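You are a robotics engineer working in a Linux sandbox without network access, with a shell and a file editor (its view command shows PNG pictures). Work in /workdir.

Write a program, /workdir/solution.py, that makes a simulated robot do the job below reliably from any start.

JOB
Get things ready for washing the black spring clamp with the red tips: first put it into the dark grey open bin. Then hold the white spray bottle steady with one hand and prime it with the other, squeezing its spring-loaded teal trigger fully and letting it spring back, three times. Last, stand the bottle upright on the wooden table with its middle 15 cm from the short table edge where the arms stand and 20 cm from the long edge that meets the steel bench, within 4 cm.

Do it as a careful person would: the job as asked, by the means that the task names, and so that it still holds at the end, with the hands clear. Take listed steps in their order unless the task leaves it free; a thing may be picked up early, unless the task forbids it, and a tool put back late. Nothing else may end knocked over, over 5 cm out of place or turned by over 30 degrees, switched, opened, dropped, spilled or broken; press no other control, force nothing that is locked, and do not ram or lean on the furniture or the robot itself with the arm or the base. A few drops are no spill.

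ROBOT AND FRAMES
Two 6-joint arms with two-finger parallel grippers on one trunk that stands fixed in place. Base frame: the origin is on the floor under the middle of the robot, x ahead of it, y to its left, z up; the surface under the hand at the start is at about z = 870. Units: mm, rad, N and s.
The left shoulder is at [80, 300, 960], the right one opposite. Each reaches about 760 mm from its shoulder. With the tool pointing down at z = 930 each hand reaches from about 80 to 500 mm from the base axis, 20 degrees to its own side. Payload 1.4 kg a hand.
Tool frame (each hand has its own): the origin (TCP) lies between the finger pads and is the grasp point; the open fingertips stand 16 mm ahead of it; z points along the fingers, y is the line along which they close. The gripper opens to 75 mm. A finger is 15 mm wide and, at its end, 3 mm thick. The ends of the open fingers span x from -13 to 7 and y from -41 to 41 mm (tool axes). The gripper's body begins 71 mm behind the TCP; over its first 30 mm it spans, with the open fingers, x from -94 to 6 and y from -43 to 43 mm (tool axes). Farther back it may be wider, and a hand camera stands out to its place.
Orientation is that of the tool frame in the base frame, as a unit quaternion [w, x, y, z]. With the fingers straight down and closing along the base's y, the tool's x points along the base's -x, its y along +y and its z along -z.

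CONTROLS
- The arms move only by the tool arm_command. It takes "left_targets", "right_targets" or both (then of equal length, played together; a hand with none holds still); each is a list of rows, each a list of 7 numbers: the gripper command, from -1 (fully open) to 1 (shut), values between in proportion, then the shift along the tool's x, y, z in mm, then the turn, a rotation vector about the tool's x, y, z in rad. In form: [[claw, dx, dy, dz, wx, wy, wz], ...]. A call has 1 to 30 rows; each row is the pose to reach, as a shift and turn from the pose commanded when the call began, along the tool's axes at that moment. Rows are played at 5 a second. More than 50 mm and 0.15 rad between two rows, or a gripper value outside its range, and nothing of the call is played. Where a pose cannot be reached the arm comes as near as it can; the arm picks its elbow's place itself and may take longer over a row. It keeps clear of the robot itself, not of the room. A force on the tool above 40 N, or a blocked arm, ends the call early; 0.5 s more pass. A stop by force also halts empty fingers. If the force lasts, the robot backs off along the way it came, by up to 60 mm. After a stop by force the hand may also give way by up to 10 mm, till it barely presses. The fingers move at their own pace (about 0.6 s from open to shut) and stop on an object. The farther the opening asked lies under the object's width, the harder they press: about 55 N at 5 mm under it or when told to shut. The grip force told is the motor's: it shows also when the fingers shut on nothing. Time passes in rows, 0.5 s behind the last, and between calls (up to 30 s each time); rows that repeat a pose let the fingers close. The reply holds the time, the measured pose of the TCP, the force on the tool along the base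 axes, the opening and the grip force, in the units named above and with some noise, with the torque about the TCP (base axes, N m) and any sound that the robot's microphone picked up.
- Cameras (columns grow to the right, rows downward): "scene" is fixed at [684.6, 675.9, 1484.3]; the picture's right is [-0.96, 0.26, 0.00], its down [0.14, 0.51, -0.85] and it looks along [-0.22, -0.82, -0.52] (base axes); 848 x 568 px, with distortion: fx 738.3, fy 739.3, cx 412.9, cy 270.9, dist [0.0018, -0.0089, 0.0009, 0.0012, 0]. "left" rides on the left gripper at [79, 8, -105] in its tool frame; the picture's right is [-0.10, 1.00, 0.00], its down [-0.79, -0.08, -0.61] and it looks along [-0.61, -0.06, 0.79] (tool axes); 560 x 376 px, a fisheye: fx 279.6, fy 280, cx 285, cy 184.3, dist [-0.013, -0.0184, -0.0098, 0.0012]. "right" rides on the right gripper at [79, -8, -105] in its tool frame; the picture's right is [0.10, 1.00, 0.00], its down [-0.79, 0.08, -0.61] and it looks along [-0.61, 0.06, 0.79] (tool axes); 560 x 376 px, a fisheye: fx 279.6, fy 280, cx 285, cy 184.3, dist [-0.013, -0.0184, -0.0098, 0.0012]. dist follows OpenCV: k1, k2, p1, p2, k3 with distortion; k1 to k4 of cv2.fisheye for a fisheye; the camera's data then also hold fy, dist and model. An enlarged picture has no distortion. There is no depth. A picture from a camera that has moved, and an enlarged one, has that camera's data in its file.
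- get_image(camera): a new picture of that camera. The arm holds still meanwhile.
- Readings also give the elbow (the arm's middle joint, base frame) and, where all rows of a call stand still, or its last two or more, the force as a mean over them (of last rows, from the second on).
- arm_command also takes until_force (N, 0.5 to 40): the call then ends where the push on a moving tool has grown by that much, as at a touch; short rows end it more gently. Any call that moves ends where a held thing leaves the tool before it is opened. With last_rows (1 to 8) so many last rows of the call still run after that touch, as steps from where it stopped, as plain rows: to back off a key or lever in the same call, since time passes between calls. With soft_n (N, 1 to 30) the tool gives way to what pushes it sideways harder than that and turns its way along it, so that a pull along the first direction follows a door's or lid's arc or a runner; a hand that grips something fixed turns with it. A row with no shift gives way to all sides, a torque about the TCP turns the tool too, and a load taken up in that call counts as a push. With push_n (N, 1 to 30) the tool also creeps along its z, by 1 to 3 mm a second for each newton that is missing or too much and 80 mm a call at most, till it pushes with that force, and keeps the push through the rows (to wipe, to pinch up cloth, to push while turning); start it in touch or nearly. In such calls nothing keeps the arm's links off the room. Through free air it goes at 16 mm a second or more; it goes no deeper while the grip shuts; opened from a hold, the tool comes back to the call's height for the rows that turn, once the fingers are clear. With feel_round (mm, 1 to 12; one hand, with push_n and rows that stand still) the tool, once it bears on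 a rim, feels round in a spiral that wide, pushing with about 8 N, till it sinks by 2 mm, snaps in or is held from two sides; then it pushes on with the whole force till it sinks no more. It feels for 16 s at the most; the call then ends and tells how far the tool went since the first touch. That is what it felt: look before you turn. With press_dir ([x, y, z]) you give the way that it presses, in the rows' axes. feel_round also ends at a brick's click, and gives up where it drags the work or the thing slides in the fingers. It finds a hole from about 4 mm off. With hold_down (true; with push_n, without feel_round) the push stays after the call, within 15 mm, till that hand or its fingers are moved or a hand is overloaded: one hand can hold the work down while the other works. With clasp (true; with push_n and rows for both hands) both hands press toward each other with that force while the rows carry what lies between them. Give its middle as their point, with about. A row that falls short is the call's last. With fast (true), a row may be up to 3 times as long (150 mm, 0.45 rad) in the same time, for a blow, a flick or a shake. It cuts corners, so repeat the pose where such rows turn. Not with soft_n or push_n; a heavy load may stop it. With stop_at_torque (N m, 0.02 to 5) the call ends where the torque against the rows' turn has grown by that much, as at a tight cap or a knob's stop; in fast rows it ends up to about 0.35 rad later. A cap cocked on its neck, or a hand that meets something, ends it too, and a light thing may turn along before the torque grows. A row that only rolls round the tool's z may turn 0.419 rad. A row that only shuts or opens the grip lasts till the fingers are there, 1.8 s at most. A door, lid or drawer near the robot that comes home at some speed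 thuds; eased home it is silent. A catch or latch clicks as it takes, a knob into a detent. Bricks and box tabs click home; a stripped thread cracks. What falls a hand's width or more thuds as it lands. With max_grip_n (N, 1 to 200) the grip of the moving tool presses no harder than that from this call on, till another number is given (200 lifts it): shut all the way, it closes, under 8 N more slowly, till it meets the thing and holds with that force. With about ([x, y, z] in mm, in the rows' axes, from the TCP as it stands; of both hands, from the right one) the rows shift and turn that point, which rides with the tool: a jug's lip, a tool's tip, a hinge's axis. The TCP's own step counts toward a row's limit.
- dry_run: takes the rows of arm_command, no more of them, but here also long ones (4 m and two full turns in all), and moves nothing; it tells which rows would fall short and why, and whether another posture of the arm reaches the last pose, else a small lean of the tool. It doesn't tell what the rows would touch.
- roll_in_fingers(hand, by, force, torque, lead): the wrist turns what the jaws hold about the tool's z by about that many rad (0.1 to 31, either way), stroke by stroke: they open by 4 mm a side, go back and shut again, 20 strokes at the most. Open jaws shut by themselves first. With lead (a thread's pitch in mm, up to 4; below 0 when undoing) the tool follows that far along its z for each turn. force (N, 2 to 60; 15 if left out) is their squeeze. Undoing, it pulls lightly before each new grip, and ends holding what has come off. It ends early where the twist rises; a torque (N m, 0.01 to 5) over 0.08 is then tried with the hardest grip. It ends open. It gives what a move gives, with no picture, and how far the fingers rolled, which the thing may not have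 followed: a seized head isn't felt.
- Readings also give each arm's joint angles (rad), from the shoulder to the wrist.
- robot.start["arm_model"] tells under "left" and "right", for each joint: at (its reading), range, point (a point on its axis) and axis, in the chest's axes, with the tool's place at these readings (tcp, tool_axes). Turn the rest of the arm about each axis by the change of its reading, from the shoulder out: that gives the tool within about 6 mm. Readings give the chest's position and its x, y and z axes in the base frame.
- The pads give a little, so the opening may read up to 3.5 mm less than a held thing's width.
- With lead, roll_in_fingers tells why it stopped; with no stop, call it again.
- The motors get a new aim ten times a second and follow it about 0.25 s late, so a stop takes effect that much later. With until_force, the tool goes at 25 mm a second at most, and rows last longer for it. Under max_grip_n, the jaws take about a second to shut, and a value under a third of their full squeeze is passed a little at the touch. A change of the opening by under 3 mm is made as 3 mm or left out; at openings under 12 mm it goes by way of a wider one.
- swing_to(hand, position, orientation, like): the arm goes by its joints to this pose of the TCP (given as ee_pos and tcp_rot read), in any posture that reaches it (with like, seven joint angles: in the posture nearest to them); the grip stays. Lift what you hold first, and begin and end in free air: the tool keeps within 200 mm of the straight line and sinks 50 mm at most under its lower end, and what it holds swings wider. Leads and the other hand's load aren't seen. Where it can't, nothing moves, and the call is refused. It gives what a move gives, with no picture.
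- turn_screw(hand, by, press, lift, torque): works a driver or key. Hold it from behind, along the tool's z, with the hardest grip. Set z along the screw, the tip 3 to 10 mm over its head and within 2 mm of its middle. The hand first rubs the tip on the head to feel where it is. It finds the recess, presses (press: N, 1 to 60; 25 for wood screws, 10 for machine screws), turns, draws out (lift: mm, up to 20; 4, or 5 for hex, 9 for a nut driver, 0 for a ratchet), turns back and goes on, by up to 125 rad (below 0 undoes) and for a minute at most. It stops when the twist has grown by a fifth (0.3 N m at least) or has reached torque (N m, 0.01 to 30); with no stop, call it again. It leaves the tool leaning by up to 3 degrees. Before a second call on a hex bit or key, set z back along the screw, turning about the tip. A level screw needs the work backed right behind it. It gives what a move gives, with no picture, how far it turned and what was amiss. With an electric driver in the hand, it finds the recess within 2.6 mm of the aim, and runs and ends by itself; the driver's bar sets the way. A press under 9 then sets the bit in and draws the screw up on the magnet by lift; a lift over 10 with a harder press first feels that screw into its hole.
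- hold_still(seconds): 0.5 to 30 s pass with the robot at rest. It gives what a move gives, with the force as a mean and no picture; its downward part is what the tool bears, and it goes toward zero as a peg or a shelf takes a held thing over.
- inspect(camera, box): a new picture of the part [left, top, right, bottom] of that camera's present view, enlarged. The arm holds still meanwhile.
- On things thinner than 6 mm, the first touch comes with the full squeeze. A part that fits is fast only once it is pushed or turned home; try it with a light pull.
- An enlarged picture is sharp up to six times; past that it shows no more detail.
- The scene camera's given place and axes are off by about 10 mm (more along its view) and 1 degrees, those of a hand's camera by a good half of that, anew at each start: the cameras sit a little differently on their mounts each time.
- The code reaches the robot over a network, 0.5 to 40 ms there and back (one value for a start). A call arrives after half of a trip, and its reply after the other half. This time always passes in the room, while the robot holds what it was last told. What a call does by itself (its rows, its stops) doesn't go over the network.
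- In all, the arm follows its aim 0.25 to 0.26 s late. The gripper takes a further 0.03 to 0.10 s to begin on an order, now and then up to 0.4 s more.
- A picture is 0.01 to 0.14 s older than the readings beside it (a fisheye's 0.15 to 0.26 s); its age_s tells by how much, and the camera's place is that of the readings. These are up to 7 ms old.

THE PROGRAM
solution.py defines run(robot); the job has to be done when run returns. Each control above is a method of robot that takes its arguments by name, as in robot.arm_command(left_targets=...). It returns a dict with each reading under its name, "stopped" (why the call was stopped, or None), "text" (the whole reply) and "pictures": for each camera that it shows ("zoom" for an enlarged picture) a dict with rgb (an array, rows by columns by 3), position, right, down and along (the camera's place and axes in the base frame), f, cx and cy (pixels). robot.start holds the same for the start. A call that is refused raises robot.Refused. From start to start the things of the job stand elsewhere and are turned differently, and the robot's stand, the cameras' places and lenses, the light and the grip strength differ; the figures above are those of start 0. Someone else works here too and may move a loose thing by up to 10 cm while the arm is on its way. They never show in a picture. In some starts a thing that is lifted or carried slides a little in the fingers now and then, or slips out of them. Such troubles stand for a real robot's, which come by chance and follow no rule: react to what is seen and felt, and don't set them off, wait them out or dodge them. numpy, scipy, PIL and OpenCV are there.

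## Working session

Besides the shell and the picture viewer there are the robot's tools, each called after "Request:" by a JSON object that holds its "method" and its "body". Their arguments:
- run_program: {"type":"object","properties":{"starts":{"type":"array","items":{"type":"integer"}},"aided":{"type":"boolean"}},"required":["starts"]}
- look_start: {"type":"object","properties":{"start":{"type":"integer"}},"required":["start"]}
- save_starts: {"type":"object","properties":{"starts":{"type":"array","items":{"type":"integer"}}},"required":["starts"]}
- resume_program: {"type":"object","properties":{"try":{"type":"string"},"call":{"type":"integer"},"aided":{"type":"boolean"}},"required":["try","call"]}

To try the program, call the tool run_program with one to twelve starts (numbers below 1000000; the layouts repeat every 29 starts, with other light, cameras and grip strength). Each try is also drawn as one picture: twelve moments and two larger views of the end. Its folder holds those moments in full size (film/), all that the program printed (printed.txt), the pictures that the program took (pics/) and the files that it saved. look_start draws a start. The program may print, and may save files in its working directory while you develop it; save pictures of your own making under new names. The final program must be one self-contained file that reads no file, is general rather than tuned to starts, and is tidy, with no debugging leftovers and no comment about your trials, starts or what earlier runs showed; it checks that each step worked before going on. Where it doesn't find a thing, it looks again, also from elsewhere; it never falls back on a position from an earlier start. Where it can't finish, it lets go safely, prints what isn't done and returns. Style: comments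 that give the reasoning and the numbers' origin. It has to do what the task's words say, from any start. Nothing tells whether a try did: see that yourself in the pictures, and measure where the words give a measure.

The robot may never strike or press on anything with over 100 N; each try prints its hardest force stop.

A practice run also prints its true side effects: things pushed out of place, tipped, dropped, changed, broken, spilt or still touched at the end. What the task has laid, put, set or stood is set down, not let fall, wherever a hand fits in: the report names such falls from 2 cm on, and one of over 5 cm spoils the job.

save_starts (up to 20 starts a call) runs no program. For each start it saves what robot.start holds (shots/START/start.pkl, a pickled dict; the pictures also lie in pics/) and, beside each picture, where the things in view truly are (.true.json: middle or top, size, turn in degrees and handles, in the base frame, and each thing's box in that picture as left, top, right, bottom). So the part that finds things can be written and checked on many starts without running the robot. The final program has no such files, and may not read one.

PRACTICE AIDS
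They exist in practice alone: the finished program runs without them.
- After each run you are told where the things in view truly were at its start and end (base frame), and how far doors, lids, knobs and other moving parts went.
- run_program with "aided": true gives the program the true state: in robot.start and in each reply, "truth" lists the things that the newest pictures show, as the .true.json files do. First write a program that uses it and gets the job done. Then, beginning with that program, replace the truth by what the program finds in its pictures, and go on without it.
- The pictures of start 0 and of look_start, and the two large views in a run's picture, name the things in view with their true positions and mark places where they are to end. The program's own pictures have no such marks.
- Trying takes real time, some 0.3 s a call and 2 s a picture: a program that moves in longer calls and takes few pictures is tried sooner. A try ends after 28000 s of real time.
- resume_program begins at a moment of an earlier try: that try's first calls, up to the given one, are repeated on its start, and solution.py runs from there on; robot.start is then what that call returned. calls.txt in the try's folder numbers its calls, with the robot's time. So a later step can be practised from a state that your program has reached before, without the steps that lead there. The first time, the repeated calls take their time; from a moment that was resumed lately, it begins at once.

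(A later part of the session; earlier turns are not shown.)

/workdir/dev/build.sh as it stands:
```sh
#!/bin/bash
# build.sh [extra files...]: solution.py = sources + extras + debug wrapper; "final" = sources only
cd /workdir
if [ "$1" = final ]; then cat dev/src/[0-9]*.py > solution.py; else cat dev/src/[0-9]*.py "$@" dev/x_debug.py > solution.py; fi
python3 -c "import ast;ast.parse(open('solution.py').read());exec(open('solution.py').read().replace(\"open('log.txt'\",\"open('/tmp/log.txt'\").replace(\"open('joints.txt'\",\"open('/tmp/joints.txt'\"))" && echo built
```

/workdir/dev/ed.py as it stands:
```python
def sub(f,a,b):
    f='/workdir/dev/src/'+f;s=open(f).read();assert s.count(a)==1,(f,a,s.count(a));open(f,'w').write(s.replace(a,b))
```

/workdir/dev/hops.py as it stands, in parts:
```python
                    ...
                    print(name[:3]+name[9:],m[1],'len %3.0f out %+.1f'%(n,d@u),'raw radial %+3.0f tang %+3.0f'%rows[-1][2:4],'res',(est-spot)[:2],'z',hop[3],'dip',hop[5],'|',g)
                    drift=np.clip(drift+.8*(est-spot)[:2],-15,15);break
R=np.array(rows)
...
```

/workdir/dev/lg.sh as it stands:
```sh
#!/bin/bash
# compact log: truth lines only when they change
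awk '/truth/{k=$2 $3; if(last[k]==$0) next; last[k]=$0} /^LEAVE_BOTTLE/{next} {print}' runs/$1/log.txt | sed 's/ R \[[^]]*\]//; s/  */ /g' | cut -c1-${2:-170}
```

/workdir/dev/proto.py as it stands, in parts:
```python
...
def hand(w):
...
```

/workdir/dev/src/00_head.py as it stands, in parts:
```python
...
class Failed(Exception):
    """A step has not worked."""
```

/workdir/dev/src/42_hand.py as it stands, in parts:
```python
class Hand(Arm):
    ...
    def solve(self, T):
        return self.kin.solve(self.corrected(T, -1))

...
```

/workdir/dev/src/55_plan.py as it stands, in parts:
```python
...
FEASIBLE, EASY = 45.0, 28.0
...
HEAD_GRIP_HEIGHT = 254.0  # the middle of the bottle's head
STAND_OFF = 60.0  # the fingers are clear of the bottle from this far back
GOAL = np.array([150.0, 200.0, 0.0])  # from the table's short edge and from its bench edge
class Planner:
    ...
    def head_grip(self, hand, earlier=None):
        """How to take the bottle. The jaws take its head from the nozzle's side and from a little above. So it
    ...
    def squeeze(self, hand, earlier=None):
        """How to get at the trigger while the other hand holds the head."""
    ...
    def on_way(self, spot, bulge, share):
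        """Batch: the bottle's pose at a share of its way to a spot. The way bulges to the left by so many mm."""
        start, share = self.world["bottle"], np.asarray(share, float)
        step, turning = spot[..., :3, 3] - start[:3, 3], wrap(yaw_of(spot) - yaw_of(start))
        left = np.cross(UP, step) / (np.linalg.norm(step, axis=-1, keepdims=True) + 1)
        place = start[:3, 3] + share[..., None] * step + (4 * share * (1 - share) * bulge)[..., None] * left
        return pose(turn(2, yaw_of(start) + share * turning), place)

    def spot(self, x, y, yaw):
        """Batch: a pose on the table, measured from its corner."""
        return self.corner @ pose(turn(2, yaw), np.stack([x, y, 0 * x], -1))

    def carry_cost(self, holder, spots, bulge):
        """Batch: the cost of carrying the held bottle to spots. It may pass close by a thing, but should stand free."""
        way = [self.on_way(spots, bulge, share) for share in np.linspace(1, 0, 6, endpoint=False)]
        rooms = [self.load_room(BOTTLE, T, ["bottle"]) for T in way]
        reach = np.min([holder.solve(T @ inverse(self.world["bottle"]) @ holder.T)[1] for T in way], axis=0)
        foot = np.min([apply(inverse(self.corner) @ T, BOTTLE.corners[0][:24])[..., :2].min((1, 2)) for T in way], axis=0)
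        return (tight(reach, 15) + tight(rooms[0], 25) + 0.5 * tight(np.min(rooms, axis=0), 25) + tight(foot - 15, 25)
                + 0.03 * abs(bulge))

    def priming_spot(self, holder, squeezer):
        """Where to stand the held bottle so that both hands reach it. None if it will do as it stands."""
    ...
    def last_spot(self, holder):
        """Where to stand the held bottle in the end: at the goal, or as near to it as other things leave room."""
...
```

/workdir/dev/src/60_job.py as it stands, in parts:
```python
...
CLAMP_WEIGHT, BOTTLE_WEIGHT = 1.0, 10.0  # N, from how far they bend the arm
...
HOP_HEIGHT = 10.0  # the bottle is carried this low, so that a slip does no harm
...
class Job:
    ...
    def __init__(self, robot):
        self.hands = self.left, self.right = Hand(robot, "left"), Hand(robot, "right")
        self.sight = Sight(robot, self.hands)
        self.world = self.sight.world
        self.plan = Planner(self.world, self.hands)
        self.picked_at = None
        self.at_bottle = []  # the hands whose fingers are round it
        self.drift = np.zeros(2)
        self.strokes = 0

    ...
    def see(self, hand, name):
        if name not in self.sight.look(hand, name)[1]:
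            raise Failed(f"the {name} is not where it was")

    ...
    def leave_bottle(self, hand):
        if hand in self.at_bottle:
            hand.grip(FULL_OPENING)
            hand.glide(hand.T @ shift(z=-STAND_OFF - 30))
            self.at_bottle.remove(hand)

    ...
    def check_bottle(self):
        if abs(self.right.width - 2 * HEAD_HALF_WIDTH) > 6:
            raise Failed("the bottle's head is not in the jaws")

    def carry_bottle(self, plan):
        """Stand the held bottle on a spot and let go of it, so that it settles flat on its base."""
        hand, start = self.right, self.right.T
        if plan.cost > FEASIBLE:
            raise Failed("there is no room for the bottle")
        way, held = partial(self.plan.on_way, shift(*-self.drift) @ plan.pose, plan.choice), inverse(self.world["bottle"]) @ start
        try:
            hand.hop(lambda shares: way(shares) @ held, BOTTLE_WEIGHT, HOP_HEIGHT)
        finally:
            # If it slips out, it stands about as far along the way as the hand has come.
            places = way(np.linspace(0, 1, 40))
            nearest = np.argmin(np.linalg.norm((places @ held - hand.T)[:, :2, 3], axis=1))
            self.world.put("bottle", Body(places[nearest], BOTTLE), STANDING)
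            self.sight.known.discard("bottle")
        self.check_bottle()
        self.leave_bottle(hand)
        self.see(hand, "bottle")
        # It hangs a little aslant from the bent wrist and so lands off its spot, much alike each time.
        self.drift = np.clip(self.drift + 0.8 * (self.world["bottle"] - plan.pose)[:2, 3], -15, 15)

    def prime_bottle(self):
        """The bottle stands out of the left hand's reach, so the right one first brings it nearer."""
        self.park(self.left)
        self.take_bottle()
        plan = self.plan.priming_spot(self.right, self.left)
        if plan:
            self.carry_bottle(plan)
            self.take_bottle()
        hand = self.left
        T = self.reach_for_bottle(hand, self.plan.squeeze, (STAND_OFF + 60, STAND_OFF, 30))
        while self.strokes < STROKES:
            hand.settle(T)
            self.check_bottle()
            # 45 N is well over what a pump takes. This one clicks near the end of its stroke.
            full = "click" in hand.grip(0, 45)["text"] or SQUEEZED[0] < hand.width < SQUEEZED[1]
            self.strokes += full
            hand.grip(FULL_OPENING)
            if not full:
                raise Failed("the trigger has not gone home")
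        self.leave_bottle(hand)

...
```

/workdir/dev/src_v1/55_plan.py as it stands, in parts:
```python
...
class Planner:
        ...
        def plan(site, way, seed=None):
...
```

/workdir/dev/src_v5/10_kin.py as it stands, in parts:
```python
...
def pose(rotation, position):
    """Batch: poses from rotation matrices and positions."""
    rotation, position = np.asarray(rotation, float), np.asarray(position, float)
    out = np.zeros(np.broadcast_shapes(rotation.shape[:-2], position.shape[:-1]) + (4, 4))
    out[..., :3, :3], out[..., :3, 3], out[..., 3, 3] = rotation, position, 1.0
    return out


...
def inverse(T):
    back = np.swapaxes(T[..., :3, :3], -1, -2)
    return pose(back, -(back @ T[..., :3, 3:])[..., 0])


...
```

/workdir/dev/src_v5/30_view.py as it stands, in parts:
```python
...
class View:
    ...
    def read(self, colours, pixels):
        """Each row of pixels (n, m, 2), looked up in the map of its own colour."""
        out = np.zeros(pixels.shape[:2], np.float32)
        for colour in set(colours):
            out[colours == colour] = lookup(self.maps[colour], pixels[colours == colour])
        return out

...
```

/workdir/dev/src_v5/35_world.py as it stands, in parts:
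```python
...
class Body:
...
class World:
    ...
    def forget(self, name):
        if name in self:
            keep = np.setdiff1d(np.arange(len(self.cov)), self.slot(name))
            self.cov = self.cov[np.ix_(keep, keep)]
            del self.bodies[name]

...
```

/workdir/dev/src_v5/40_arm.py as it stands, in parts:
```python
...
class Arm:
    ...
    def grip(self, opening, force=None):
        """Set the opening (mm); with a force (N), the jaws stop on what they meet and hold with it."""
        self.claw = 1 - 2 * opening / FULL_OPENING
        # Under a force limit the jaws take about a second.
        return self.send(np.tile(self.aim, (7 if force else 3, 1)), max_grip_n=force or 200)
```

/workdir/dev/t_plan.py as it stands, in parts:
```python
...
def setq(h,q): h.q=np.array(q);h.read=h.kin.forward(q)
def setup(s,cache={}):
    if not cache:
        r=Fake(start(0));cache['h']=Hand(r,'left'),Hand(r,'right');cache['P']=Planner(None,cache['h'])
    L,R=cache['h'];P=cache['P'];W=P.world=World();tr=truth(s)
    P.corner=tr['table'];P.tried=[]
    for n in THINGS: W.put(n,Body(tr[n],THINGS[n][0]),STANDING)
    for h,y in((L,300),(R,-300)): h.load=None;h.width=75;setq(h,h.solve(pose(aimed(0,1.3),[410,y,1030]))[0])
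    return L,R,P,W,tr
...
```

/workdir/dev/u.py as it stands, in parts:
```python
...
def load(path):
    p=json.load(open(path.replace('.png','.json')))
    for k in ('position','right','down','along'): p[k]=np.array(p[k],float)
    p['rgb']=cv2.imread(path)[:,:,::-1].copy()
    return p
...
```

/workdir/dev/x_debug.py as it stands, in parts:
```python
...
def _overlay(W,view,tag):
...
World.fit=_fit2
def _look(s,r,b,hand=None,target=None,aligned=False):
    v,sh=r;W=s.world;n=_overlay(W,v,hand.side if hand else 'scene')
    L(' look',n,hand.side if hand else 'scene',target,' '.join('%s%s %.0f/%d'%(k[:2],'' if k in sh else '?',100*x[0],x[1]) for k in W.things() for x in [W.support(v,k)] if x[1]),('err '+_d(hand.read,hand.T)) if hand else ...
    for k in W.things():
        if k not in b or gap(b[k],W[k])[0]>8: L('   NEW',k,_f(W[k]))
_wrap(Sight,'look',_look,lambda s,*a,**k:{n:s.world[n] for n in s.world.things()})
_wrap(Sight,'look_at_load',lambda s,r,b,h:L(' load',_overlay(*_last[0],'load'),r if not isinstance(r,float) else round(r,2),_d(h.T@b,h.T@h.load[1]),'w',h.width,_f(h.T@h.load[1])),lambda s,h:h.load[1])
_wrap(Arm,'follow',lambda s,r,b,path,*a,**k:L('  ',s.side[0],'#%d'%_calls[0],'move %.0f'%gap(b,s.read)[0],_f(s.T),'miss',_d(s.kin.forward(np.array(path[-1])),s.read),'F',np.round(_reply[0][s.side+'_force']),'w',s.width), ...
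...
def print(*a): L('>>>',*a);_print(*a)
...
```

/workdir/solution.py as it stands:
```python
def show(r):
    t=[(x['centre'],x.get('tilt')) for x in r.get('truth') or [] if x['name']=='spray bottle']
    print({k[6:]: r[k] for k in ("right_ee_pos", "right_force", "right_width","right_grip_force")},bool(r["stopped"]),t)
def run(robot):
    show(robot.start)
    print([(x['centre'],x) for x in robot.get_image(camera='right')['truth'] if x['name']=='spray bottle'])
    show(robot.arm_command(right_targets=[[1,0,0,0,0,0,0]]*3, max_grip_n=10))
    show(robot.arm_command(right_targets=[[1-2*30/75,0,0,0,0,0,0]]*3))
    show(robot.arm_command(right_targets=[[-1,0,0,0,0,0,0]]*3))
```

```bash
cd /workdir; export OMP_NUM_THREADS=1; cat > /tmp/e.py <<'EOF'
exec(open('/workdir/dev/ed.py').read())
P='55_plan.py';J='60_job.py'
sub(P,'''    def spot(self, x, y, yaw):
''','''    def carrying(self, holder, spot, bulge, share):
        """Batch: the pose of the hand that holds the bottle on that way."""
        T = self.on_way(spot, bulge, share) @ inverse(self.world["bottle"]) @ holder.T
        outward = (T[..., :3, 3] - holder.kin.root) * [1, 1, 0]
        lead = LANDS_SHORT * np.asarray(share)[..., None] * outward / np.linalg.norm(outward, axis=-1, keepdims=True)
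        return pose(T[..., :3, :3], T[..., :3, 3] + lead)

    def spot(self, x, y, yaw):
''')
sub(P,'''        way = [self.on_way(spots, bulge, share) for share in np.linspace(1, 0, 6, endpoint=False)]
''','''        shares = np.linspace(1, 0, 6, endpoint=False)
        way = [self.on_way(spots, bulge, share) for share in shares]
''')
sub(P,'''        reach = np.min([holder.solve(T @ inverse(self.world["bottle"]) @ holder.T)[1] for T in way], axis=0)
''','''        reach = np.min([holder.solve(self.carrying(holder, spots, bulge, share))[1] for share in shares], axis=0)
''')
sub(P,'''STAND_OFF = 60.0''','''LANDS_SHORT = 14.0  # the bottle's weight bends the wrist, so it hangs some 3 degrees aslant, foot toward the robot
STAND_OFF = 60.0''')
sub(J,'''        self.drift = np.zeros(2)
''','')
s=open('/workdir/dev/src/'+J).read()
a=s.index('        hand, start = self.right, self.right.T');b=s.index('    def prime_bottle')
s=s[:a]+'''        hand, shares = self.right, np.linspace(0, 1, 40)
        if plan.cost > FEASIBLE:
            raise Failed("there is no room for the bottle")
        way = partial(self.plan.carrying, hand, plan.pose, plan.choice)
        poses, places = way(shares), self.plan.on_way(plan.pose, plan.choice, shares)
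        try:
            hand.hop(way, BOTTLE_WEIGHT, HOP_HEIGHT)
        finally:
            # If it slips out, it stands about as far along the way as the hand has come.
            nearest = np.argmin(np.linalg.norm((poses - hand.T)[:, :2, 3], axis=1))
            self.world.put("bottle", Body(places[nearest], BOTTLE), STANDING)
            self.sight.known.discard("bottle")
        self.check_bottle()
        hand.grip(hand.width + 6)  # only so far at first, as it still has to rock back onto its base
        self.leave_bottle(hand)
        self.see(hand, "bottle")

'''+s[b:]
open('/workdir/dev/src/'+J,'w').write(s)
EOF
python3 /tmp/e.py; sed -i 's/drift=np.clip(drift+.8\*(est-spot)\[:2\],-15,15);break/break/' dev/hops.py; cat dev/t_plan.py | head -40; python3 dev/t_plan.py b 14 9 20 3 2>&1 | tail -20; dev/build.sh
```

```text
exec(open('/workdir/dev/lib.py').read())
class Fake:
    def __init__(s,st): s.start=st
def setq(h,q): h.q=np.array(q);h.read=h.kin.forward(q)
def setup(s,cache={}):
    if not cache:
        r=Fake(start(0));cache['h']=Hand(r,'left'),Hand(r,'right');cache['P']=Planner(None,cache['h'])
    L,R=cache['h'];P=cache['P'];W=P.world=World();tr=truth(s)
    P.corner=tr['table'];P.tried=[]
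    for n in THINGS: W.put(n,Body(tr[n],THINGS[n][0]),STANDING)
    for h,y in((L,300),(R,-300)): h.load=None;h.width=75;setq(h,h.solve(pose(aimed(0,1.3),[410,y,1030]))[0])
    return L,R,P,W,tr
deg=lambda a:np.degrees(a).round().astype(int)
if __name__=='__main__':
  for s in map(int,sys.argv[2:]):
    L,R,P,W,tr=setup(s);o=f'{s:2d} '
    if 'c' in sys.argv[1]:
        t=time.time();c,T,op,ch=P.pinch(L);o+=f'pinch {c:.0f} site{ch[0]} {deg(ch[2])} reach {L.solve(T)[1]:.0f} room {P.room(T[None],op,P.obstacles(L,["clamp"]))[0]:.0f} {time.time()-t:.1f}s | '
        G=inverse(T)@W['clamp'];W.forget('clamp');L.load=(CLAMP,G)
        t=time.time();c,T,f,ch=P.release(L,op-14);o+=f'rel {c:.0f} fall {f:.0f} h {ch[2]:.0f} {deg(ch[3:])} reach {L.solve(T)[1]:.0f} room {P.room(T[None],op-14,P.obstacles(L))[0]:.0f} {time.time()-t:.1f}s | ';L.load=None
    if 'b' in sys.argv[1]:
        W.forget('clamp');t=time.time();c,T,ch=P.head_grip(R);o+=f'grip {c:.0f} {deg(ch[:2])} {ch[2]:.0f} reach {R.solve(T)[1]:.0f} {time.time()-t:.1f}s | '
        setq(R,R.solve(T)[0]);R.width=22;R.load=(BOTTLE,inverse(pose(aimed(np.pi,ch[1]),[ch[2],0,254])@shift(5,0,-5)));W.forget('bottle');goal=apply(tr['table'],np.array([150,200,0.]))
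        t=time.time();c,S,dip=P.priming_spot(R,L,tr['table'],goal);o+=f'spot {c:.0f} {(S-tr["table"])[:2,3].round()} {deg(wrap(yaw_of(S)-np.pi))} dip {deg(dip)} {time.time()-t:.1f}s last {deg(wrap(yaw_of(P.last_spot(R,tr["table"],goal))-np.pi))}'
    print(o,flush=True)
Traceback (most recent call last):
  File "/workdir/dev/t_plan.py", line 22, in <module>
    W.forget('clamp');t=time.time();c,T,ch=P.head_grip(R);o+=f'grip {c:.0f} {deg(ch[:2])} {ch[2]:.0f} reach {R.solve(T)[1]:.0f} {time.time()-t:.1f}s | '
                                    ^^^^^^
ValueError: too many values to unpack (expected 3)
built
```

```bash
cd /workdir; export OMP_NUM_THREADS=1; cat > dev/t_bottle.py <<'EOF'
exec(open('/workdir/dev/t_plan.py').read().split("if __name__")[0])
for s in range(29):
    L,R,P,W,tr=setup(s);W.forget('clamp');o=f'{s}:'
    g=P.head_grip(R);setq(R,R.solve(g.pose)[0]);R.width=24;o+=f' g{g.cost:.0f}'
    p=P.priming_spot(R,L)
    if p:
        o+=f' spot{p.cost:.0f}';W.put('bottle',Body(p.pose,BOTTLE),STANDING);g=P.head_grip(R);setq(R,R.solve(g.pose)[0]);o+=f' g{g.cost:.0f}'
    o+=f' sq{P.squeeze(L).cost:.0f} last{P.last_spot(R).cost:.0f}'
    print(o,end=' | ' if s%3<2 else '\n',flush=True)
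EOF
time python3 dev/t_bottle.py
```

```text
0: g2 spot4 g0 sq0 last0 | 1: g3 spot2 g0 sq0 last0 | 2: g3 spot2 g0 sq0 last0
3: g3 spot3 g2 sq0 last0 | 4: g4 spot2 g0 sq0 last0 | 5: g2 spot4 g0 sq0 last0
6: g3 spot2 g0 sq0 last0 | 7: g3 spot2 g0 sq0 last0 | 8: g3 spot4 g0 sq0 last0
9: g6 spot4 g0 sq0 last3 | 10: g4 spot5 g0 sq0 last0 | 11: g4 spot2 g1 sq0 last0
12: g3 spot3 g0 sq0 last0 | 13: g3 spot3 g0 sq0 last0 | 14: g27 spot4 g4 sq0 last3
15: g2 spot2 g0 sq0 last0 | 16: g2 spot2 g0 sq0 last0 | 17: g3 spot2 g1 sq0 last0
18: g3 spot2 g0 sq0 last0 | 19: g3 spot2 g0 sq0 last0 | 20: g5 spot4 g0 sq0 last0
21: g2 spot2 g0 sq0 last0 | 22: g2 spot2 g0 sq0 last0 | 23: g2 spot3 g0 sq0 last0
24: g4 spot2 g2 sq0 last0 | 25: g3 spot2 g0 sq0 last0 | 26: g3 spot2 g0 sq0 last0
27: g3 spot4 g0 sq0 last0 | 28: g2 spot3 g0 sq0 last0 | 
real	1m4.568s
user	1m3.088s
sys	0m1.456s
```

```bash
cd /workdir; python3 - <<'EOF'
f='dev/x_debug.py';s=open(f).read()
s=s.replace("L(' load',_overlay(*_last[0],'load')","L(' load',_ovload(h)")
s=s.replace("def _look(s,r,b,","def _ovload(h):\n    W,v=_last[0];W.bodies['clamp'].T=h.T@h.load[1];return _overlay(W,v,'load')\ndef _look(s,r,b,")
open(f,'w').write(s)
EOF
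dev/build.sh
```

```text
built
```

Request:
{"method": "run_program", "body": {"starts": [126,127,128,129,130,131,132,133,134,135]}}

```text
start 126: the program ran to its end; ended at 269 s after 112 calls; force stops 0; side effects: none; picture: runs/046_start126/film.png
truly, at the start (base frame, mm): spring clamp middle [684.0, 140.0, 879.0], turned 7.0 degrees; parts bin middle [525.0, 12.0, 910.0], turned 92.0 degrees; spray bottle middle [668.0, -70.0, 1005.0], turned 0.0 degrees; spray bottle trigger middle [631.0, -70.0, 1095.0], turned to -0.0 degrees (shut 0.0, open 20.0); work table middle [2000.0, 190.0, 435.0], turned 0.0 degrees; hold-down block middle [569.0, 236.0, 900.0], turned 10.0 degrees; hold-down block middle [750.0, 316.0, 900.0], turned 170.0 degrees; routing jig middle [570.0, 605.0, 895.0], turned -2.0 degrees; parts tub middle [795.0, 206.0, 895.0], turned 3.0 degrees; hex key middle [819.0, -286.0, 872.0], turned 0.0 degrees; hex nut middle [820.0, -220.0, 874.0], turned 20.0 degrees; wood screw middle [812.0, -185.0, 873.0], turned 30.0 degrees; hex nut middle [817.0, -150.0, 874.0], turned 0.0 degrees
truly, at the end (base frame, mm): spring clamp middle [526.0, -18.0, 883.0], turned 5.0 degrees; parts bin middle [521.0, -9.0, 910.0], turned 94.0 degrees; spray bottle middle [604.0, -149.0, 1005.0], turned 1.0 degrees; spray bottle trigger middle [567.0, -149.0, 1095.0], turned to -0.0 degrees (shut 0.0, open 20.0); work table middle [2000.0, 190.0, 435.0], turned 0.0 degrees; hold-down block middle [569.0, 236.0, 900.0], turned 10.0 degrees; hold-down block middle [750.0, 316.0, 900.0], turned 170.0 degrees; routing jig middle [570.0, 605.0, 895.0], turned -2.0 degrees; hex key middle [819.0, -286.0, 872.0], turned 0.0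 degrees; parts tub middle [795.0, 206.0, 895.0], turned 3.0 degrees; hex nut middle [820.0, -220.0, 874.0], turned 20.0 degrees; wood screw middle [812.0, -185.0, 873.0], turned 30.0 degrees; wood screw middle [825.0, -310.0, 873.0], turned 4.0 degrees
truly, parts that move: spray bottle trigger turns from 0 (shut) to 20 (open) degrees: -0 at the start, -0 to 20 on the way, -0 at the end
Trouble: stopped in row 17 (left hand): the held thing left the tool; the commanded pose is now the measured one.
Trouble: stopped in row 14 (right hand): the held thing left the tool; the commanded pose is now the measured one.
Done: the clamp is in the bin, and the bottle is primed and stands in its place.

start 127: the program ran to its end; ended at 350 s after 120 calls; force stops 0; side effects: none; picture: runs/046_start127/film.png
truly, at the start (base frame, mm): spring clamp middle [764.0, 270.0, 879.0], turned 80.0 degrees; parts bin middle [677.0, 106.0, 910.0], turned 35.0 degrees; spray bottle middle [668.0, -70.0, 1005.0], turned 0.0 degrees; spray bottle trigger middle [631.0, -70.0, 1095.0], turned to -0.0 degrees (shut 0.0, open 20.0); work table middle [2000.0, 190.0, 435.0], turned 0.0 degrees; hold-down block middle [633.0, 275.0, 900.0], turned 10.0 degrees; routing jig middle [570.0, 605.0, 895.0], turned -2.0 degrees; hex key middle [819.0, -286.0, 872.0], turned 0.0 degrees; hold-down block middle [823.0, 360.0, 900.0], turned 170.0 degrees; hex nut middle [820.0, -220.0, 874.0], turned 20.0 degrees; wood screw middle [812.0, -185.0, 873.0], turned 30.0 degrees; hex nut middle [817.0, -150.0, 874.0], turned 0.0 degrees
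truly, at the end (base frame, mm): spring clamp middle [669.0, 109.0, 883.0], turned 135.0 degrees; parts bin middle [678.0, 107.0, 910.0], turned 35.0 degrees; spray bottle middle [601.0, -136.0, 1005.0], turned 6.0 degrees; spray bottle trigger middle [564.0, -139.0, 1095.0], turned to -0.0 degrees (shut 0.0, open 20.0); work table middle [2000.0, 190.0, 435.0], turned 0.0 degrees; hold-down block middle [626.0, 269.0, 900.0], turned 12.0 degrees; routing jig middle [570.0, 605.0, 895.0], turned -2.0 degrees; hex key middle [819.0, -286.0, 872.0], turned 0.0 degrees; hold-down block middle [823.0, 361.0, 900.0], turned 168.0 degrees; hex nut middle [820.0, -220.0, 874.0], turned 20.0 degrees; wood screw middle [812.0, -185.0, 873.0], turned 30.0 degrees
truly, parts that move: spray bottle trigger turns from 0 (shut) to 20 (open) degrees: -0 at the start, -0 to 20 on the way, -0 at the end
Trouble: the hand has come down on something.
Done: the clamp is in the bin, and the bottle is primed and stands in its place.

start 128: the program ran to its end; ended at 312 s after 128 calls; force stops 0; side effects: none; picture: runs/046_start128/film.png
truly, at the start (base frame, mm): spring clamp middle [691.0, 178.0, 879.0], turned 80.0 degrees; parts bin middle [522.0, 24.0, 910.0], turned -101.0 degrees; spray bottle middle [668.0, -120.0, 1005.0], turned 0.0 degrees; spray bottle trigger middle [631.0, -120.0, 1095.0], turned to -0.0 degrees (shut 0.0, open 20.0); work table middle [2000.0, 140.0, 435.0], turned 0.0 degrees; hold-down block middle [560.0, 183.0, 900.0], turned 10.0 degrees; routing jig middle [570.0, 555.0, 895.0], turned -2.0 degrees; hold-down block middle [750.0, 268.0, 900.0], turned 170.0 degrees; hex key middle [819.0, -336.0, 872.0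], turned 0.0 degrees; wood screw middle [812.0, -235.0, 873.0], turned 30.0 degrees; parts tub middle [795.0, 158.0, 895.0], turned 3.0 degrees; hex nut middle [820.0, -270.0, 874.0], turned 20.0 degrees; hex nut middle [817.0, -200.0, 874.0], turned 0.0 degrees; wood screw middle [825.0, -360.0, 873.0], turned 4.0 degrees
truly, at the end (base frame, mm): spring clamp middle [540.0, 33.0, 883.0], turned -12.0 degrees; parts bin middle [523.0, 30.0, 910.0], turned -102.0 degrees; spray bottle middle [599.0, -195.0, 1005.0], turned 3.0 degrees; spray bottle trigger middle [563.0, -197.0, 1095.0], turned to -0.0 degrees (shut 0.0, open 20.0); work table middle [2000.0, 140.0, 435.0], turned 0.0 degrees; hold-down block middle [560.0, 183.0, 900.0], turned 10.0 degrees; routing jig middle [570.0, 555.0, 895.0], turned -2.0 degrees; hold-down block middle [750.0, 268.0, 900.0], turned 170.0 degrees; hex key middle [819.0, -336.0, 872.0], turned 0.0 degrees; wood screw middle [812.0, -235.0, 873.0], turned 30.0 degrees; hex nut middle [820.0, -270.0, 874.0], turned 20.0 degrees; hex nut middle [817.0, -200.0, 874.0], turned 0.0 degrees; parts tub middle [798.0, 158.0, 895.0], turned 1.0 degrees; wood screw middle [825.0, -360.0, 873.0], turned 4.0 degrees
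truly, parts that move: spray bottle trigger turns from 0 (shut) to 20 (open) degrees: -0 at the start, -0 to 20 on the way, -0 at the end
Trouble: stopped in row 9 (right hand): the held thing left the tool; the commanded pose is now the measured one.
Trouble: stopped in row 11 (right hand): the held thing left the tool; the commanded pose is now the measured one.
Done: the clamp is in the bin, and the bottle is primed and stands in its place.

start 129: the program ran to its end; ended at 210 s after 89 calls; force stops 0; side effects: none; picture: runs/046_start129/film.png
truly, at the start (base frame, mm): spring clamp middle [691.0, 257.0, 879.0], turned 80.0 degrees; parts bin middle [610.0, 14.0, 910.0], turned 86.0 degrees; spray bottle middle [668.0, -120.0, 1005.0], turned 0.0 degrees; spray bottle trigger middle [631.0, -120.0, 1095.0], turned to -0.0 degrees (shut 0.0, open 20.0); work table middle [2000.0, 140.0, 435.0], turned 0.0 degrees; hold-down block middle [560.0, 262.0, 900.0], turned 10.0 degrees; routing jig middle [570.0, 555.0, 895.0], turned -2.0 degrees; hold-down block middle [750.0, 347.0, 900.0], turned 170.0 degrees; parts tub middle [795.0, 237.0, 895.0], turned 3.0 degrees; hex key middle [819.0, -336.0, 872.0], turned 0.0 degrees; wood screw middle [812.0, -235.0, 873.0], turned 30.0 degrees; hex nut middle [820.0, -270.0, 874.0], turned 20.0 degrees; hex nut middle [817.0, -200.0, 874.0], turned 0.0 degrees; wood screw middle [825.0, -360.0, 873.0], turned 4.0 degrees
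truly, at the end (base frame, mm): spring clamp middle [633.0, 17.0, 883.0], turned 1.0 degrees; parts bin middle [610.0, 14.0, 910.0], turned 86.0 degrees; spray bottle middle [601.0, -200.0, 1005.0], turned -1.0 degrees; spray bottle trigger middle [564.0, -199.0, 1095.0], turned to -0.0 degrees (shut 0.0, open 20.0); work table middle [2000.0, 140.0, 435.0], turned 0.0 degrees; hold-down block middle [560.0, 262.0, 900.0], turned 10.0 degrees; routing jig middle [570.0, 555.0, 895.0], turned -2.0 degrees; hold-down block middle [750.0, 347.0, 900.0], turned 170.0 degrees; parts tub middle [799.0, 236.0, 895.0], turned 0.0 degrees; hex key middle [819.0, -336.0, 872.0], turned 0.0 degrees; wood screw middle [812.0, -235.0, 873.0], turned 30.0 degrees; hex nut middle [820.0, -270.0, 874.0], turned 20.0 degrees
truly, parts that move: spray bottle trigger turns from 0 (shut) to 20 (open) degrees: -0 at the start, -0 to 20 on the way, -0 at the end
Done: the clamp is in the bin, and the bottle is primed and stands in its place.

start 130: the program ran to its end; ended at 615 s after 178 calls; force stops 0; side effects: none; picture: runs/046_start130/film.png
truly, at the start (base frame, mm): spring clamp middle [806.0, 223.0, 879.0], turned -3.0 degrees; parts bin middle [613.0, 85.0, 910.0], turned -170.0 degrees; spray bottle middle [768.0, -20.0, 1005.0], turned 0.0 degrees; spray bottle trigger middle [731.0, -20.0, 1095.0], turned to -0.0 degrees (shut 0.0, open 20.0); work table middle [2100.0, 240.0, 435.0], turned 0.0 degrees; hold-down block middle [660.0, 288.0, 900.0], turned 10.0 degrees
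truly, at the end (base frame, mm): spring clamp middle [605.0, 92.0, 883.0], turned 103.0 degrees; parts bin middle [604.0, 77.0, 910.0], turned -168.0 degrees; spray bottle middle [694.0, -102.0, 1005.0], turned 14.0 degrees; spray bottle trigger middle [658.0, -111.0, 1095.0], turned to -0.0 degrees (shut 0.0, open 20.0); work table middle [2100.0, 240.0, 435.0], turned 0.0 degrees; hold-down block middle [658.0, 290.0, 900.0], turned 13.0 degrees
truly, parts that move: spray bottle trigger turns from 0 (shut) to 20 (open) degrees: -0 at the start, -0 to 20 on the way, -0 at the end
Done: the clamp is in the bin, and the bottle is primed and stands in its place.

start 131: the program ran to its end; ended at 538 s after 221 calls; force stops 0; side effects: none; picture: runs/046_start131/film.png
truly, at the start (base frame, mm): spring clamp middle [691.0, 208.0, 879.0], turned 80.0 degrees; parts bin middle [687.0, 12.0, 910.0], turned 140.0 degrees; spray bottle middle [668.0, -170.0, 1005.0], turned 0.0 degrees; spray bottle trigger middle [631.0, -170.0, 1095.0], turned to -0.0 degrees (shut 0.0, open 20.0); work table middle [2000.0, 90.0, 435.0], turned 0.0 degrees; hold-down block middle [560.0, 213.0, 900.0], turned 10.0 degrees; routing jig middle [570.0, 505.0, 895.0], turned -2.0 degrees; hold-down block middle [750.0, 298.0, 900.0], turned 170.0 degrees; parts tub middle [795.0, 188.0, 895.0], turned 3.0 degrees; wood screw middle [812.0, -285.0, 873.0], turned 30.0 degrees; hex key middle [819.0, -386.0, 872.0], turned 0.0 degrees; hex nut middle [817.0, -250.0, 874.0], turned 0.0 degrees; hex nut middle [820.0, -320.0, 874.0], turned 20.0 degrees; wood screw middle [825.0, -410.0, 873.0], turned 4.0 degrees
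truly, at the end (base frame, mm): spring clamp middle [697.0, 13.0, 883.0], turned 47.0 degrees; parts bin middle [697.0, 22.0, 910.0], turned 133.0 degrees; spray bottle middle [594.0, -245.0, 1005.0], turned 1.0 degrees; spray bottle trigger middle [557.0, -246.0, 1095.0], turned to -0.0 degrees (shut 0.0, open 20.0); work table middle [2000.0, 90.0, 435.0], turned 0.0 degrees; hold-down block middle [560.0, 213.0, 900.0], turned 10.0 degrees; routing jig middle [570.0, 505.0, 895.0], turned -2.0 degrees; hold-down block middle [750.0, 298.0, 900.0], turned 170.0 degrees; parts tub middle [802.0, 188.0, 895.0], turned -3.0 degrees; wood screw middle [812.0, -285.0, 873.0], turned 30.0 degrees; hex key middle [819.0, -386.0, 872.0], turned 0.0 degrees; hex nut middle [820.0, -320.0, 874.0], turned 20.0 degrees; hex nut middle [817.0, -250.0, 874.0], turned 0.0 degrees
truly, parts that move: spray bottle trigger turns from 0 (shut) to 20 (open) degrees: -0 at the start, -0 to 20 on the way, -0 at the end
Trouble: the left hand does not see the bottle.
Trouble: the left hand does not see the bottle.
Trouble: the left hand does not see the bottle.
Trouble: the left hand does not see the bottle.
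Trouble: the left hand cannot get at the bottle.
Done: the clamp is in the bin, and the bottle is primed and stands in its place.

start 132: the program ran to its end; ended at 301 s after 118 calls; force stops 0; side effects: none; picture: runs/046_start132/film.png
truly, at the start (base frame, mm): spring clamp middle [691.0, 131.0, 879.0], turned 80.0 degrees; parts bin middle [632.0, -7.0, 910.0], turned 2.0 degrees; spray bottle middle [668.0, -170.0, 1005.0], turned 0.0 degrees; spray bottle trigger middle [631.0, -170.0, 1095.0], turned to -0.0 degrees (shut 0.0, open 20.0); work table middle [2000.0, 90.0, 435.0], turned 0.0 degrees; hold-down block middle [560.0, 136.0, 900.0], turned 10.0 degrees; routing jig middle [570.0, 505.0, 895.0], turned -2.0 degrees; hold-down block middle [750.0, 221.0, 900.0], turned 170.0 degrees; hex key middle [819.0, -386.0, 872.0], turned 0.0 degrees; hex nut middle [817.0, -250.0, 874.0], turned 0.0 degrees; parts tub middle [795.0, 111.0, 895.0], turned 3.0 degrees
truly, at the end (base frame, mm): spring clamp middle [638.0, -21.0, 883.0], turned 87.0 degrees; parts bin middle [634.0, -6.0, 910.0], turned 2.0 degrees; spray bottle middle [599.0, -253.0, 1005.0], turned 3.0 degrees; spray bottle trigger middle [562.0, -255.0, 1095.0], turned to -0.0 degrees (shut 0.0, open 20.0); work table middle [2000.0, 90.0, 435.0], turned 0.0 degrees; hold-down block middle [560.0, 136.0, 900.0], turned 10.0 degrees; routing jig middle [570.0, 505.0, 895.0], turned -2.0 degrees; hold-down block middle [750.0, 221.0, 900.0], turned 170.0 degrees; wood screw middle [812.0, -285.0, 873.0], turned 30.0 degrees; hex key middle [819.0, -386.0, 872.0], turned 0.0 degrees; hex nut middle [817.0, -250.0, 874.0], turned 0.0 degrees; hex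 nut middle [820.0, -320.0, 874.0], turned 20.0 degrees
truly, parts that move: spray bottle trigger turns from 0 (shut) to 20 (open) degrees: -0 at the start, -0 to 20 on the way, -0 at the end
Trouble: stopped in row 2 (left hand): the held thing left the tool; the commanded pose is now the measured one.
Done: the clamp is in the bin, and the bottle is primed and stands in its place.

start 133: the program ran to its end; ended at 205 s after 86 calls; force stops 0; side effects: none; picture: runs/046_start133/film.png
truly, at the start (base frame, mm): spring clamp middle [691.0, 268.0, 879.0], turned 80.0 degrees; parts bin middle [571.0, 108.0, 910.0], turned 176.0 degrees; spray bottle middle [668.0, -120.0, 1005.0], turned 0.0 degrees; spray bottle trigger middle [631.0, -120.0, 1095.0], turned to -0.0 degrees (shut 0.0, open 20.0); work table middle [2000.0, 140.0, 435.0], turned 0.0 degrees; hold-down block middle [560.0, 273.0, 900.0], turned 10.0 degrees; routing jig middle [570.0, 555.0, 895.0], turned -2.0 degrees; hold-down block middle [750.0, 358.0, 900.0], turned 170.0 degrees; parts tub middle [795.0, 248.0, 895.0], turned 3.0 degrees; hex key middle [819.0, -336.0, 872.0], turned 0.0 degrees; wood screw middle [812.0, -235.0, 873.0], turned 30.0 degrees; hex nut middle [820.0, -270.0, 874.0], turned 20.0 degrees; hex nut middle [817.0, -200.0, 874.0], turned 0.0 degrees; wood screw middle [825.0, -360.0, 873.0], turned 4.0 degrees
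truly, at the end (base frame, mm): spring clamp middle [576.0, 110.0, 883.0], turned 84.0 degrees; parts bin middle [571.0, 113.0, 910.0], turned 174.0 degrees; spray bottle middle [583.0, -195.0, 1005.0], turned 6.0 degrees; spray bottle trigger middle [546.0, -199.0, 1095.0], turned to -0.0 degrees (shut 0.0, open 20.0); work table middle [2000.0, 140.0, 435.0], turned 0.0 degrees; hold-down block middle [560.0, 273.0, 900.0], turned 10.0 degrees; routing jig middle [570.0, 555.0, 895.0], turned -2.0 degrees; hold-down block middle [750.0, 358.0, 900.0], turned 170.0 degrees; parts tub middle [808.0, 244.0, 895.0], turned -7.0 degrees; hex key middle [819.0, -336.0, 872.0], turned 0.0 degrees; wood screw middle [812.0, -235.0, 873.0], turned 30.0 degrees; hex nut middle [820.0, -270.0, 874.0], turned 20.0 degrees; hex nut middle [817.0, -200.0, 874.0], turned 0.0 degrees; wood screw middle [825.0, -360.0, 873.0], turned 4.0 degrees
truly, parts that move: spray bottle trigger turns from 0 (shut) to 20 (open) degrees: -0 at the start, -0 to 20 on the way, -0 at the end
Done: the clamp is in the bin, and the bottle is primed and stands in its place.

start 134: the program ran to its end; ended at 282 s after 113 calls; force stops 0; side effects: none; picture: runs/046_start134/film.png
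truly, at the start (base frame, mm): spring clamp middle [691.0, 267.0, 879.0], turned 80.0 degrees; parts bin middle [649.0, 40.0, 910.0], turned 160.0 degrees; spray bottle middle [668.0, -120.0, 1005.0], turned 0.0 degrees; spray bottle trigger middle [631.0, -120.0, 1095.0], turned to -0.0 degrees (shut 0.0, open 20.0); work table middle [2000.0, 140.0, 435.0], turned 0.0 degrees; hold-down block middle [560.0, 272.0, 900.0], turned 10.0 degrees; routing jig middle [570.0, 555.0, 895.0], turned -2.0 degrees; hold-down block middle [750.0, 357.0, 900.0], turned 170.0 degrees; parts tub middle [795.0, 247.0, 895.0], turned 3.0 degrees; hex key middle [819.0, -336.0, 872.0], turned 0.0 degrees; wood screw middle [812.0, -235.0, 873.0], turned 30.0 degrees; hex nut middle [820.0, -270.0, 874.0], turned 20.0 degrees; hex nut middle [817.0, -200.0, 874.0], turned 0.0 degrees; wood screw middle [825.0, -360.0, 873.0], turned 4.0 degrees
truly, at the end (base frame, mm): spring clamp middle [639.0, 24.0, 883.0], turned 66.0 degrees; parts bin middle [649.0, 40.0, 910.0], turned 160.0 degrees; spray bottle middle [601.0, -193.0, 1005.0], turned 2.0 degrees; spray bottle trigger middle [565.0, -194.0, 1095.0], turned to -0.0 degrees (shut 0.0, open 20.0); work table middle [2000.0, 140.0, 435.0], turned 0.0 degrees; hold-down block middle [560.0, 272.0, 900.0], turned 10.0 degrees; routing jig middle [570.0, 555.0, 895.0], turned -2.0 degrees; hold-down block middle [750.0, 357.0, 900.0], turned 170.0 degrees; parts tub middle [801.0, 246.0, 895.0], turned -1.0 degrees; hex key middle [819.0, -336.0, 872.0], turned 0.0 degrees; wood screw middle [812.0, -235.0, 873.0], turned 30.0 degrees; hex nut middle [820.0, -270.0, 874.0], turned 20.0 degrees; hex nut middle [817.0, -200.0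, 874.0], turned 0.0 degrees; wood screw middle [825.0, -360.0, 873.0], turned 4.0 degrees
truly, parts that move: spray bottle trigger turns from 0 (shut) to 20 (open) degrees: -0 at the start, -0 to 20 on the way, -0 at the end
Trouble: stopped in row 11 (left hand): the held thing left the tool; the commanded pose is now the measured one.
Done: the clamp is in the bin, and the bottle is primed and stands in its place.

start 135: the program ran to its end; ended at 389 s after 140 calls; force stops 0; side effects: none; picture: runs/046_start135/film.png
truly, at the start (base frame, mm): spring clamp middle [751.0, 220.0, 879.0], turned 80.0 degrees; parts bin middle [697.0, 69.0, 910.0], turned -9.0 degrees; spray bottle middle [668.0, -120.0, 1005.0], turned 0.0 degrees; spray bottle trigger middle [631.0, -120.0, 1095.0], turned to -0.0 degrees (shut 0.0, open 20.0); work table middle [2000.0, 140.0, 435.0], turned 0.0 degrees; hold-down block middle [620.0, 225.0, 900.0], turned 10.0 degrees; routing jig middle [570.0, 555.0, 895.0], turned -2.0 degrees; hold-down block middle [810.0, 310.0, 900.0], turned 170.0 degrees; hex key middle [819.0, -336.0, 872.0], turned 0.0 degrees; wood screw middle [812.0, -235.0, 873.0], turned 30.0 degrees; hex nut middle [820.0, -270.0, 874.0], turned 20.0 degrees; hex nut middle [817.0, -200.0, 874.0], turned 0.0 degrees
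truly, at the end (base frame, mm): spring clamp middle [705.0, 81.0, 883.0], turned 85.0 degrees; parts bin middle [698.0, 69.0, 910.0], turned -9.0 degrees; spray bottle middle [597.0, -208.0, 1005.0], turned -2.0 degrees; spray bottle trigger middle [561.0, -207.0, 1095.0], turned to -0.0 degrees (shut 0.0, open 20.0); work table middle [2000.0, 140.0, 435.0], turned 0.0 degrees; hold-down block middle [620.0, 225.0, 900.0], turned 10.0 degrees; routing jig middle [570.0, 555.0, 895.0], turned -2.0 degrees; hold-down block middle [810.0, 310.0, 900.0], turned 170.0 degrees; hex key middle [819.0, -336.0, 872.0], turned 0.0 degrees; wood screw middle [812.0, -235.0, 873.0], turned 30.0 degrees; hex nut middle [820.0, -270.0, 874.0], turned 20.0 degrees; hex nut middle [817.0, -200.0, 874.0], turned 0.0 degrees
truly, parts that move: spray bottle trigger turns from 0 (shut) to 20 (open) degrees: -0 at the start, -0 to 20 on the way, -0 at the end
Trouble: stopped in row 10 (left hand): the held thing left the tool; the commanded pose is now the measured one.
Trouble: stopped in row 9 (left hand): the held thing left the tool; the commanded pose is now the measured one.
Done: the clamp is in the bin, and the bottle is primed and stands in its place.
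```

```bash
cd /workdir; dev/lg.sh 046_start131 140 | sed -n '/PRIME_BOTTLE/,$p' | grep -v "^ [lr] #" | sed -n 12,75p
```

```text
 look 19 right bottle bi 65/129 tu 92/72 bl 100/58 bo 87/213 err [-5.3 10.9 5.8] [-0.6 -2. 3.3] [576 -165 870|-175 0 -0]
 head 0 [569 -166 1122|-175 61 180] [0. 0.5 0. ]
 look 20 right bottle bi 76/137 tu 83/75 bl 100/38 bo 88/215 err [-6.8 10.2 5.9] [-0.7 -2.1 3. ] [573 -166 870|-176 0 -0]
 head 0 [566 -166 1122|-176 61 180] [0. 0.5 0. ]
 look 21 right bottle bi 89/141 tu 89/63 bl 97/35 bo 82/220 err [-8.2 10.2 5.5] [-0.8 -2.2 2.8] [570 -166 870|-176 0 -0]
 squeeze 0 [555 -161 1068|-86 78 0] [-0.21]
 look 22 left bottle bo? 3/215 err [19.5 18.4 -2.4] [-1.1 2.7 2.1] [570 -166 870|-176 0 -0]
 look 23 scene bottle bi 74/141 tu 99/80 bl? 100/20 bo 93/150 [580 -164 870|-177 -0 -0]
 NEW bottle [580 -164 870|-177 -0 -0]
 squeeze 0 [565 -159 1068|-87 78 -0] [-0.21]
 look 24 left bottle bo? 0/194 err [20.9 17.2 -3. ] [-0.9 2.8 2.1] [580 -164 870|-177 -0 -0]
 look 25 scene bottle bi 83/145 tu 99/79 bl? 100/20 bo 93/150 [581 -164 870|-177 -0 -0]
 squeeze 0 [565 -159 1068|-87 78 -0] [-0.21]
 look 26 left bottle bo? 2/172 err [21.7 16.5 -3.4] [-0.7 2.8 2.1] [581 -164 870|-177 -0 -0]
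 look 27 scene bottle bi 83/149 tu 99/78 bl? 100/20 bo 94/150 [581 -164 870|-177 -0 -0]
 squeeze 0 [565 -159 1068|-87 78 -0] [-0.21]
>>> Trouble: the left hand does not see the bottle.
RECOVER
 look 28 scene None bi 83/159 tu 99/95 bl 100/43 bo 95/189 
 look 29 scene None bi 68/165 tu 98/144 bl 100/52 bl 100/71 bo 98/46 
PRIME_BOTTLE
 head 0 [575 -164 1122|-177 61 -180] [0. 0.5 0.02]
 look 30 right bottle bi 63/131 tu 95/73 bl 96/46 bo 93/205 err [-8. 12. 6.4] [-0.8 -2.2 2.8] [574 -163 870|-177 -0 0]
 head 0 [568 -163 1122|-177 61 -180] [0. 0.5 0.01]
 look 31 right bottle bi 74/151 tu 90/73 bl 97/38 bo 87/222 err [-9.2 13.1 5.8] [-0.8 -2.2 2.6] [571 -164 870|-177 -0 0]
 head 0 [565 -164 1122|-177 61 -180] [0. 0.5 0.01]
 look 32 right bottle bi 96/137 tu 95/57 bl 94/31 bo 78/227 err [-8.2 12.7 5.8] [-0.8 -2.3 2.8] [571 -164 870|-177 -0 0]
 spot here
 squeeze 0 [556 -159 1068|-87 78 -0] [-0.21]
 look 33 left bottle bi? 0/4 bo? 9/223 err [19.3 18.5 -2.2] [-1.1 2.7 2.1] [571 -164 870|-177 -0 0]
 look 34 scene bottle bi 86/148 tu 99/73 bl? 100/14 bo 95/162 [581 -165 870|-177 -0 0]
 NEW bottle [581 -165 870|-177 -0 0]
 squeeze 0 [566 -159 1068|-88 78 -0] [-0.21]
 look 35 left bottle bo? 2/201 err [20.9 17.2 -2.9] [-0.9 2.8 2.1] [581 -165 870|-177 -0 0]
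 look 36 scene bottle bi 83/150 tu 99/73 bl? 100/14 bo 96/163 [581 -165 870|-177 -0 0]
 squeeze 0 [566 -159 1068|-88 78 -0] [-0.21]
 look 37 left bottle bo? 4/184 err [21.7 16.5 -3.2] [-0.8 2.8 2.1] [581 -165 870|-177 -0 0]
 look 38 scene bottle bi 85/149 tu 99/73 bl? 100/14 bo 96/157 [581 -165 870|-177 -0 0]
 squeeze 0 [566 -160 1068|-87 78 -0] [-0.21]
>>> Trouble: the left hand does not see the bottle.
RECOVER
 look 39 scene None bi 85/161 tu 98/97 bl 100/41 bo 95/189 
 look 40 scene None bi 68/165 tu 97/148 bl 100/54 bl 100/71 bo 98/45 
PRIME_BOTTLE
 head 0 [575 -165 1122|-177 61 -180] [0. 0.5 0.02]
 look 41 right bottle bi 60/135 tu 96/73 bl 96/45 bo 90/219 err [-8. 12.3 5.9] [-0.8 -2.2 2.7] [574 -163 870|-178 -0 0]
 head 0 [568 -163 1122|-178 61 -180] [0. 0.5 0.01]
 look 42 right bottle bi 76/148 tu 92/71 bl 95/37 bo 89/214 err [-9.6 13.7 5.6] [-0.8 -2.3 2.7] [571 -163 870|-177 -0 0]
 head 0 [564 -163 1122|-177 61 -180] [0. 0.5 0.01]
 look 43 right bottle bi 95/133 tu 97/63 bl 100/28 bo 76/232 err [-7.5 12.8 5.4] [-0.8 -2.2 2.8] [572 -164 870|-177 -0 0]
 spot here
 squeeze 0 [556 -158 1068|-88 78 -0] [-0.21]
 look 44 left bottle bi? 0/1 bo? 7/224 err [19.3 18.5 -2.1] [-1.1 2.7 2.1] [572 -164 870|-177 -0 0]
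 look 45 scene bottle bi 90/149 tu 100/74 bl? 100/11 bo 96/166 [581 -165 870|-178 -0 0]
 NEW bottle [581 -165 870|-178 -0 0]
 squeeze 0 [566 -160 1068|-88 78 -0] [-0.21]
 look 46 left bottle bo? 2/204 err [20.9 17.1 -2.8] [-0.9 2.8 2.1] [581 -165 870|-178 -0 0]
 look 47 scene bottle bi 84/148 tu 100/74 bl? 100/11 bo 96/165 [581 -165 870|-178 -0 0]
 squeeze 0 [566 -160 1068|-88 78 -0] [-0.21]
 look 48 left bottle bo? 3/178 err [21.7 16.4 -3.2] [-0.8 2.8 2.1] [581 -165 870|-178 -0 0]
 look 49 scene bottle bi 85/149 tu 100/74 bl? 100/11 bo 95/159 [581 -165 870|-178 -0 0]
 squeeze 0 [566 -159 1068|-88 78 -0] [-0.21]
>>> Trouble: the left hand does not see the bottle.
RECOVER
```

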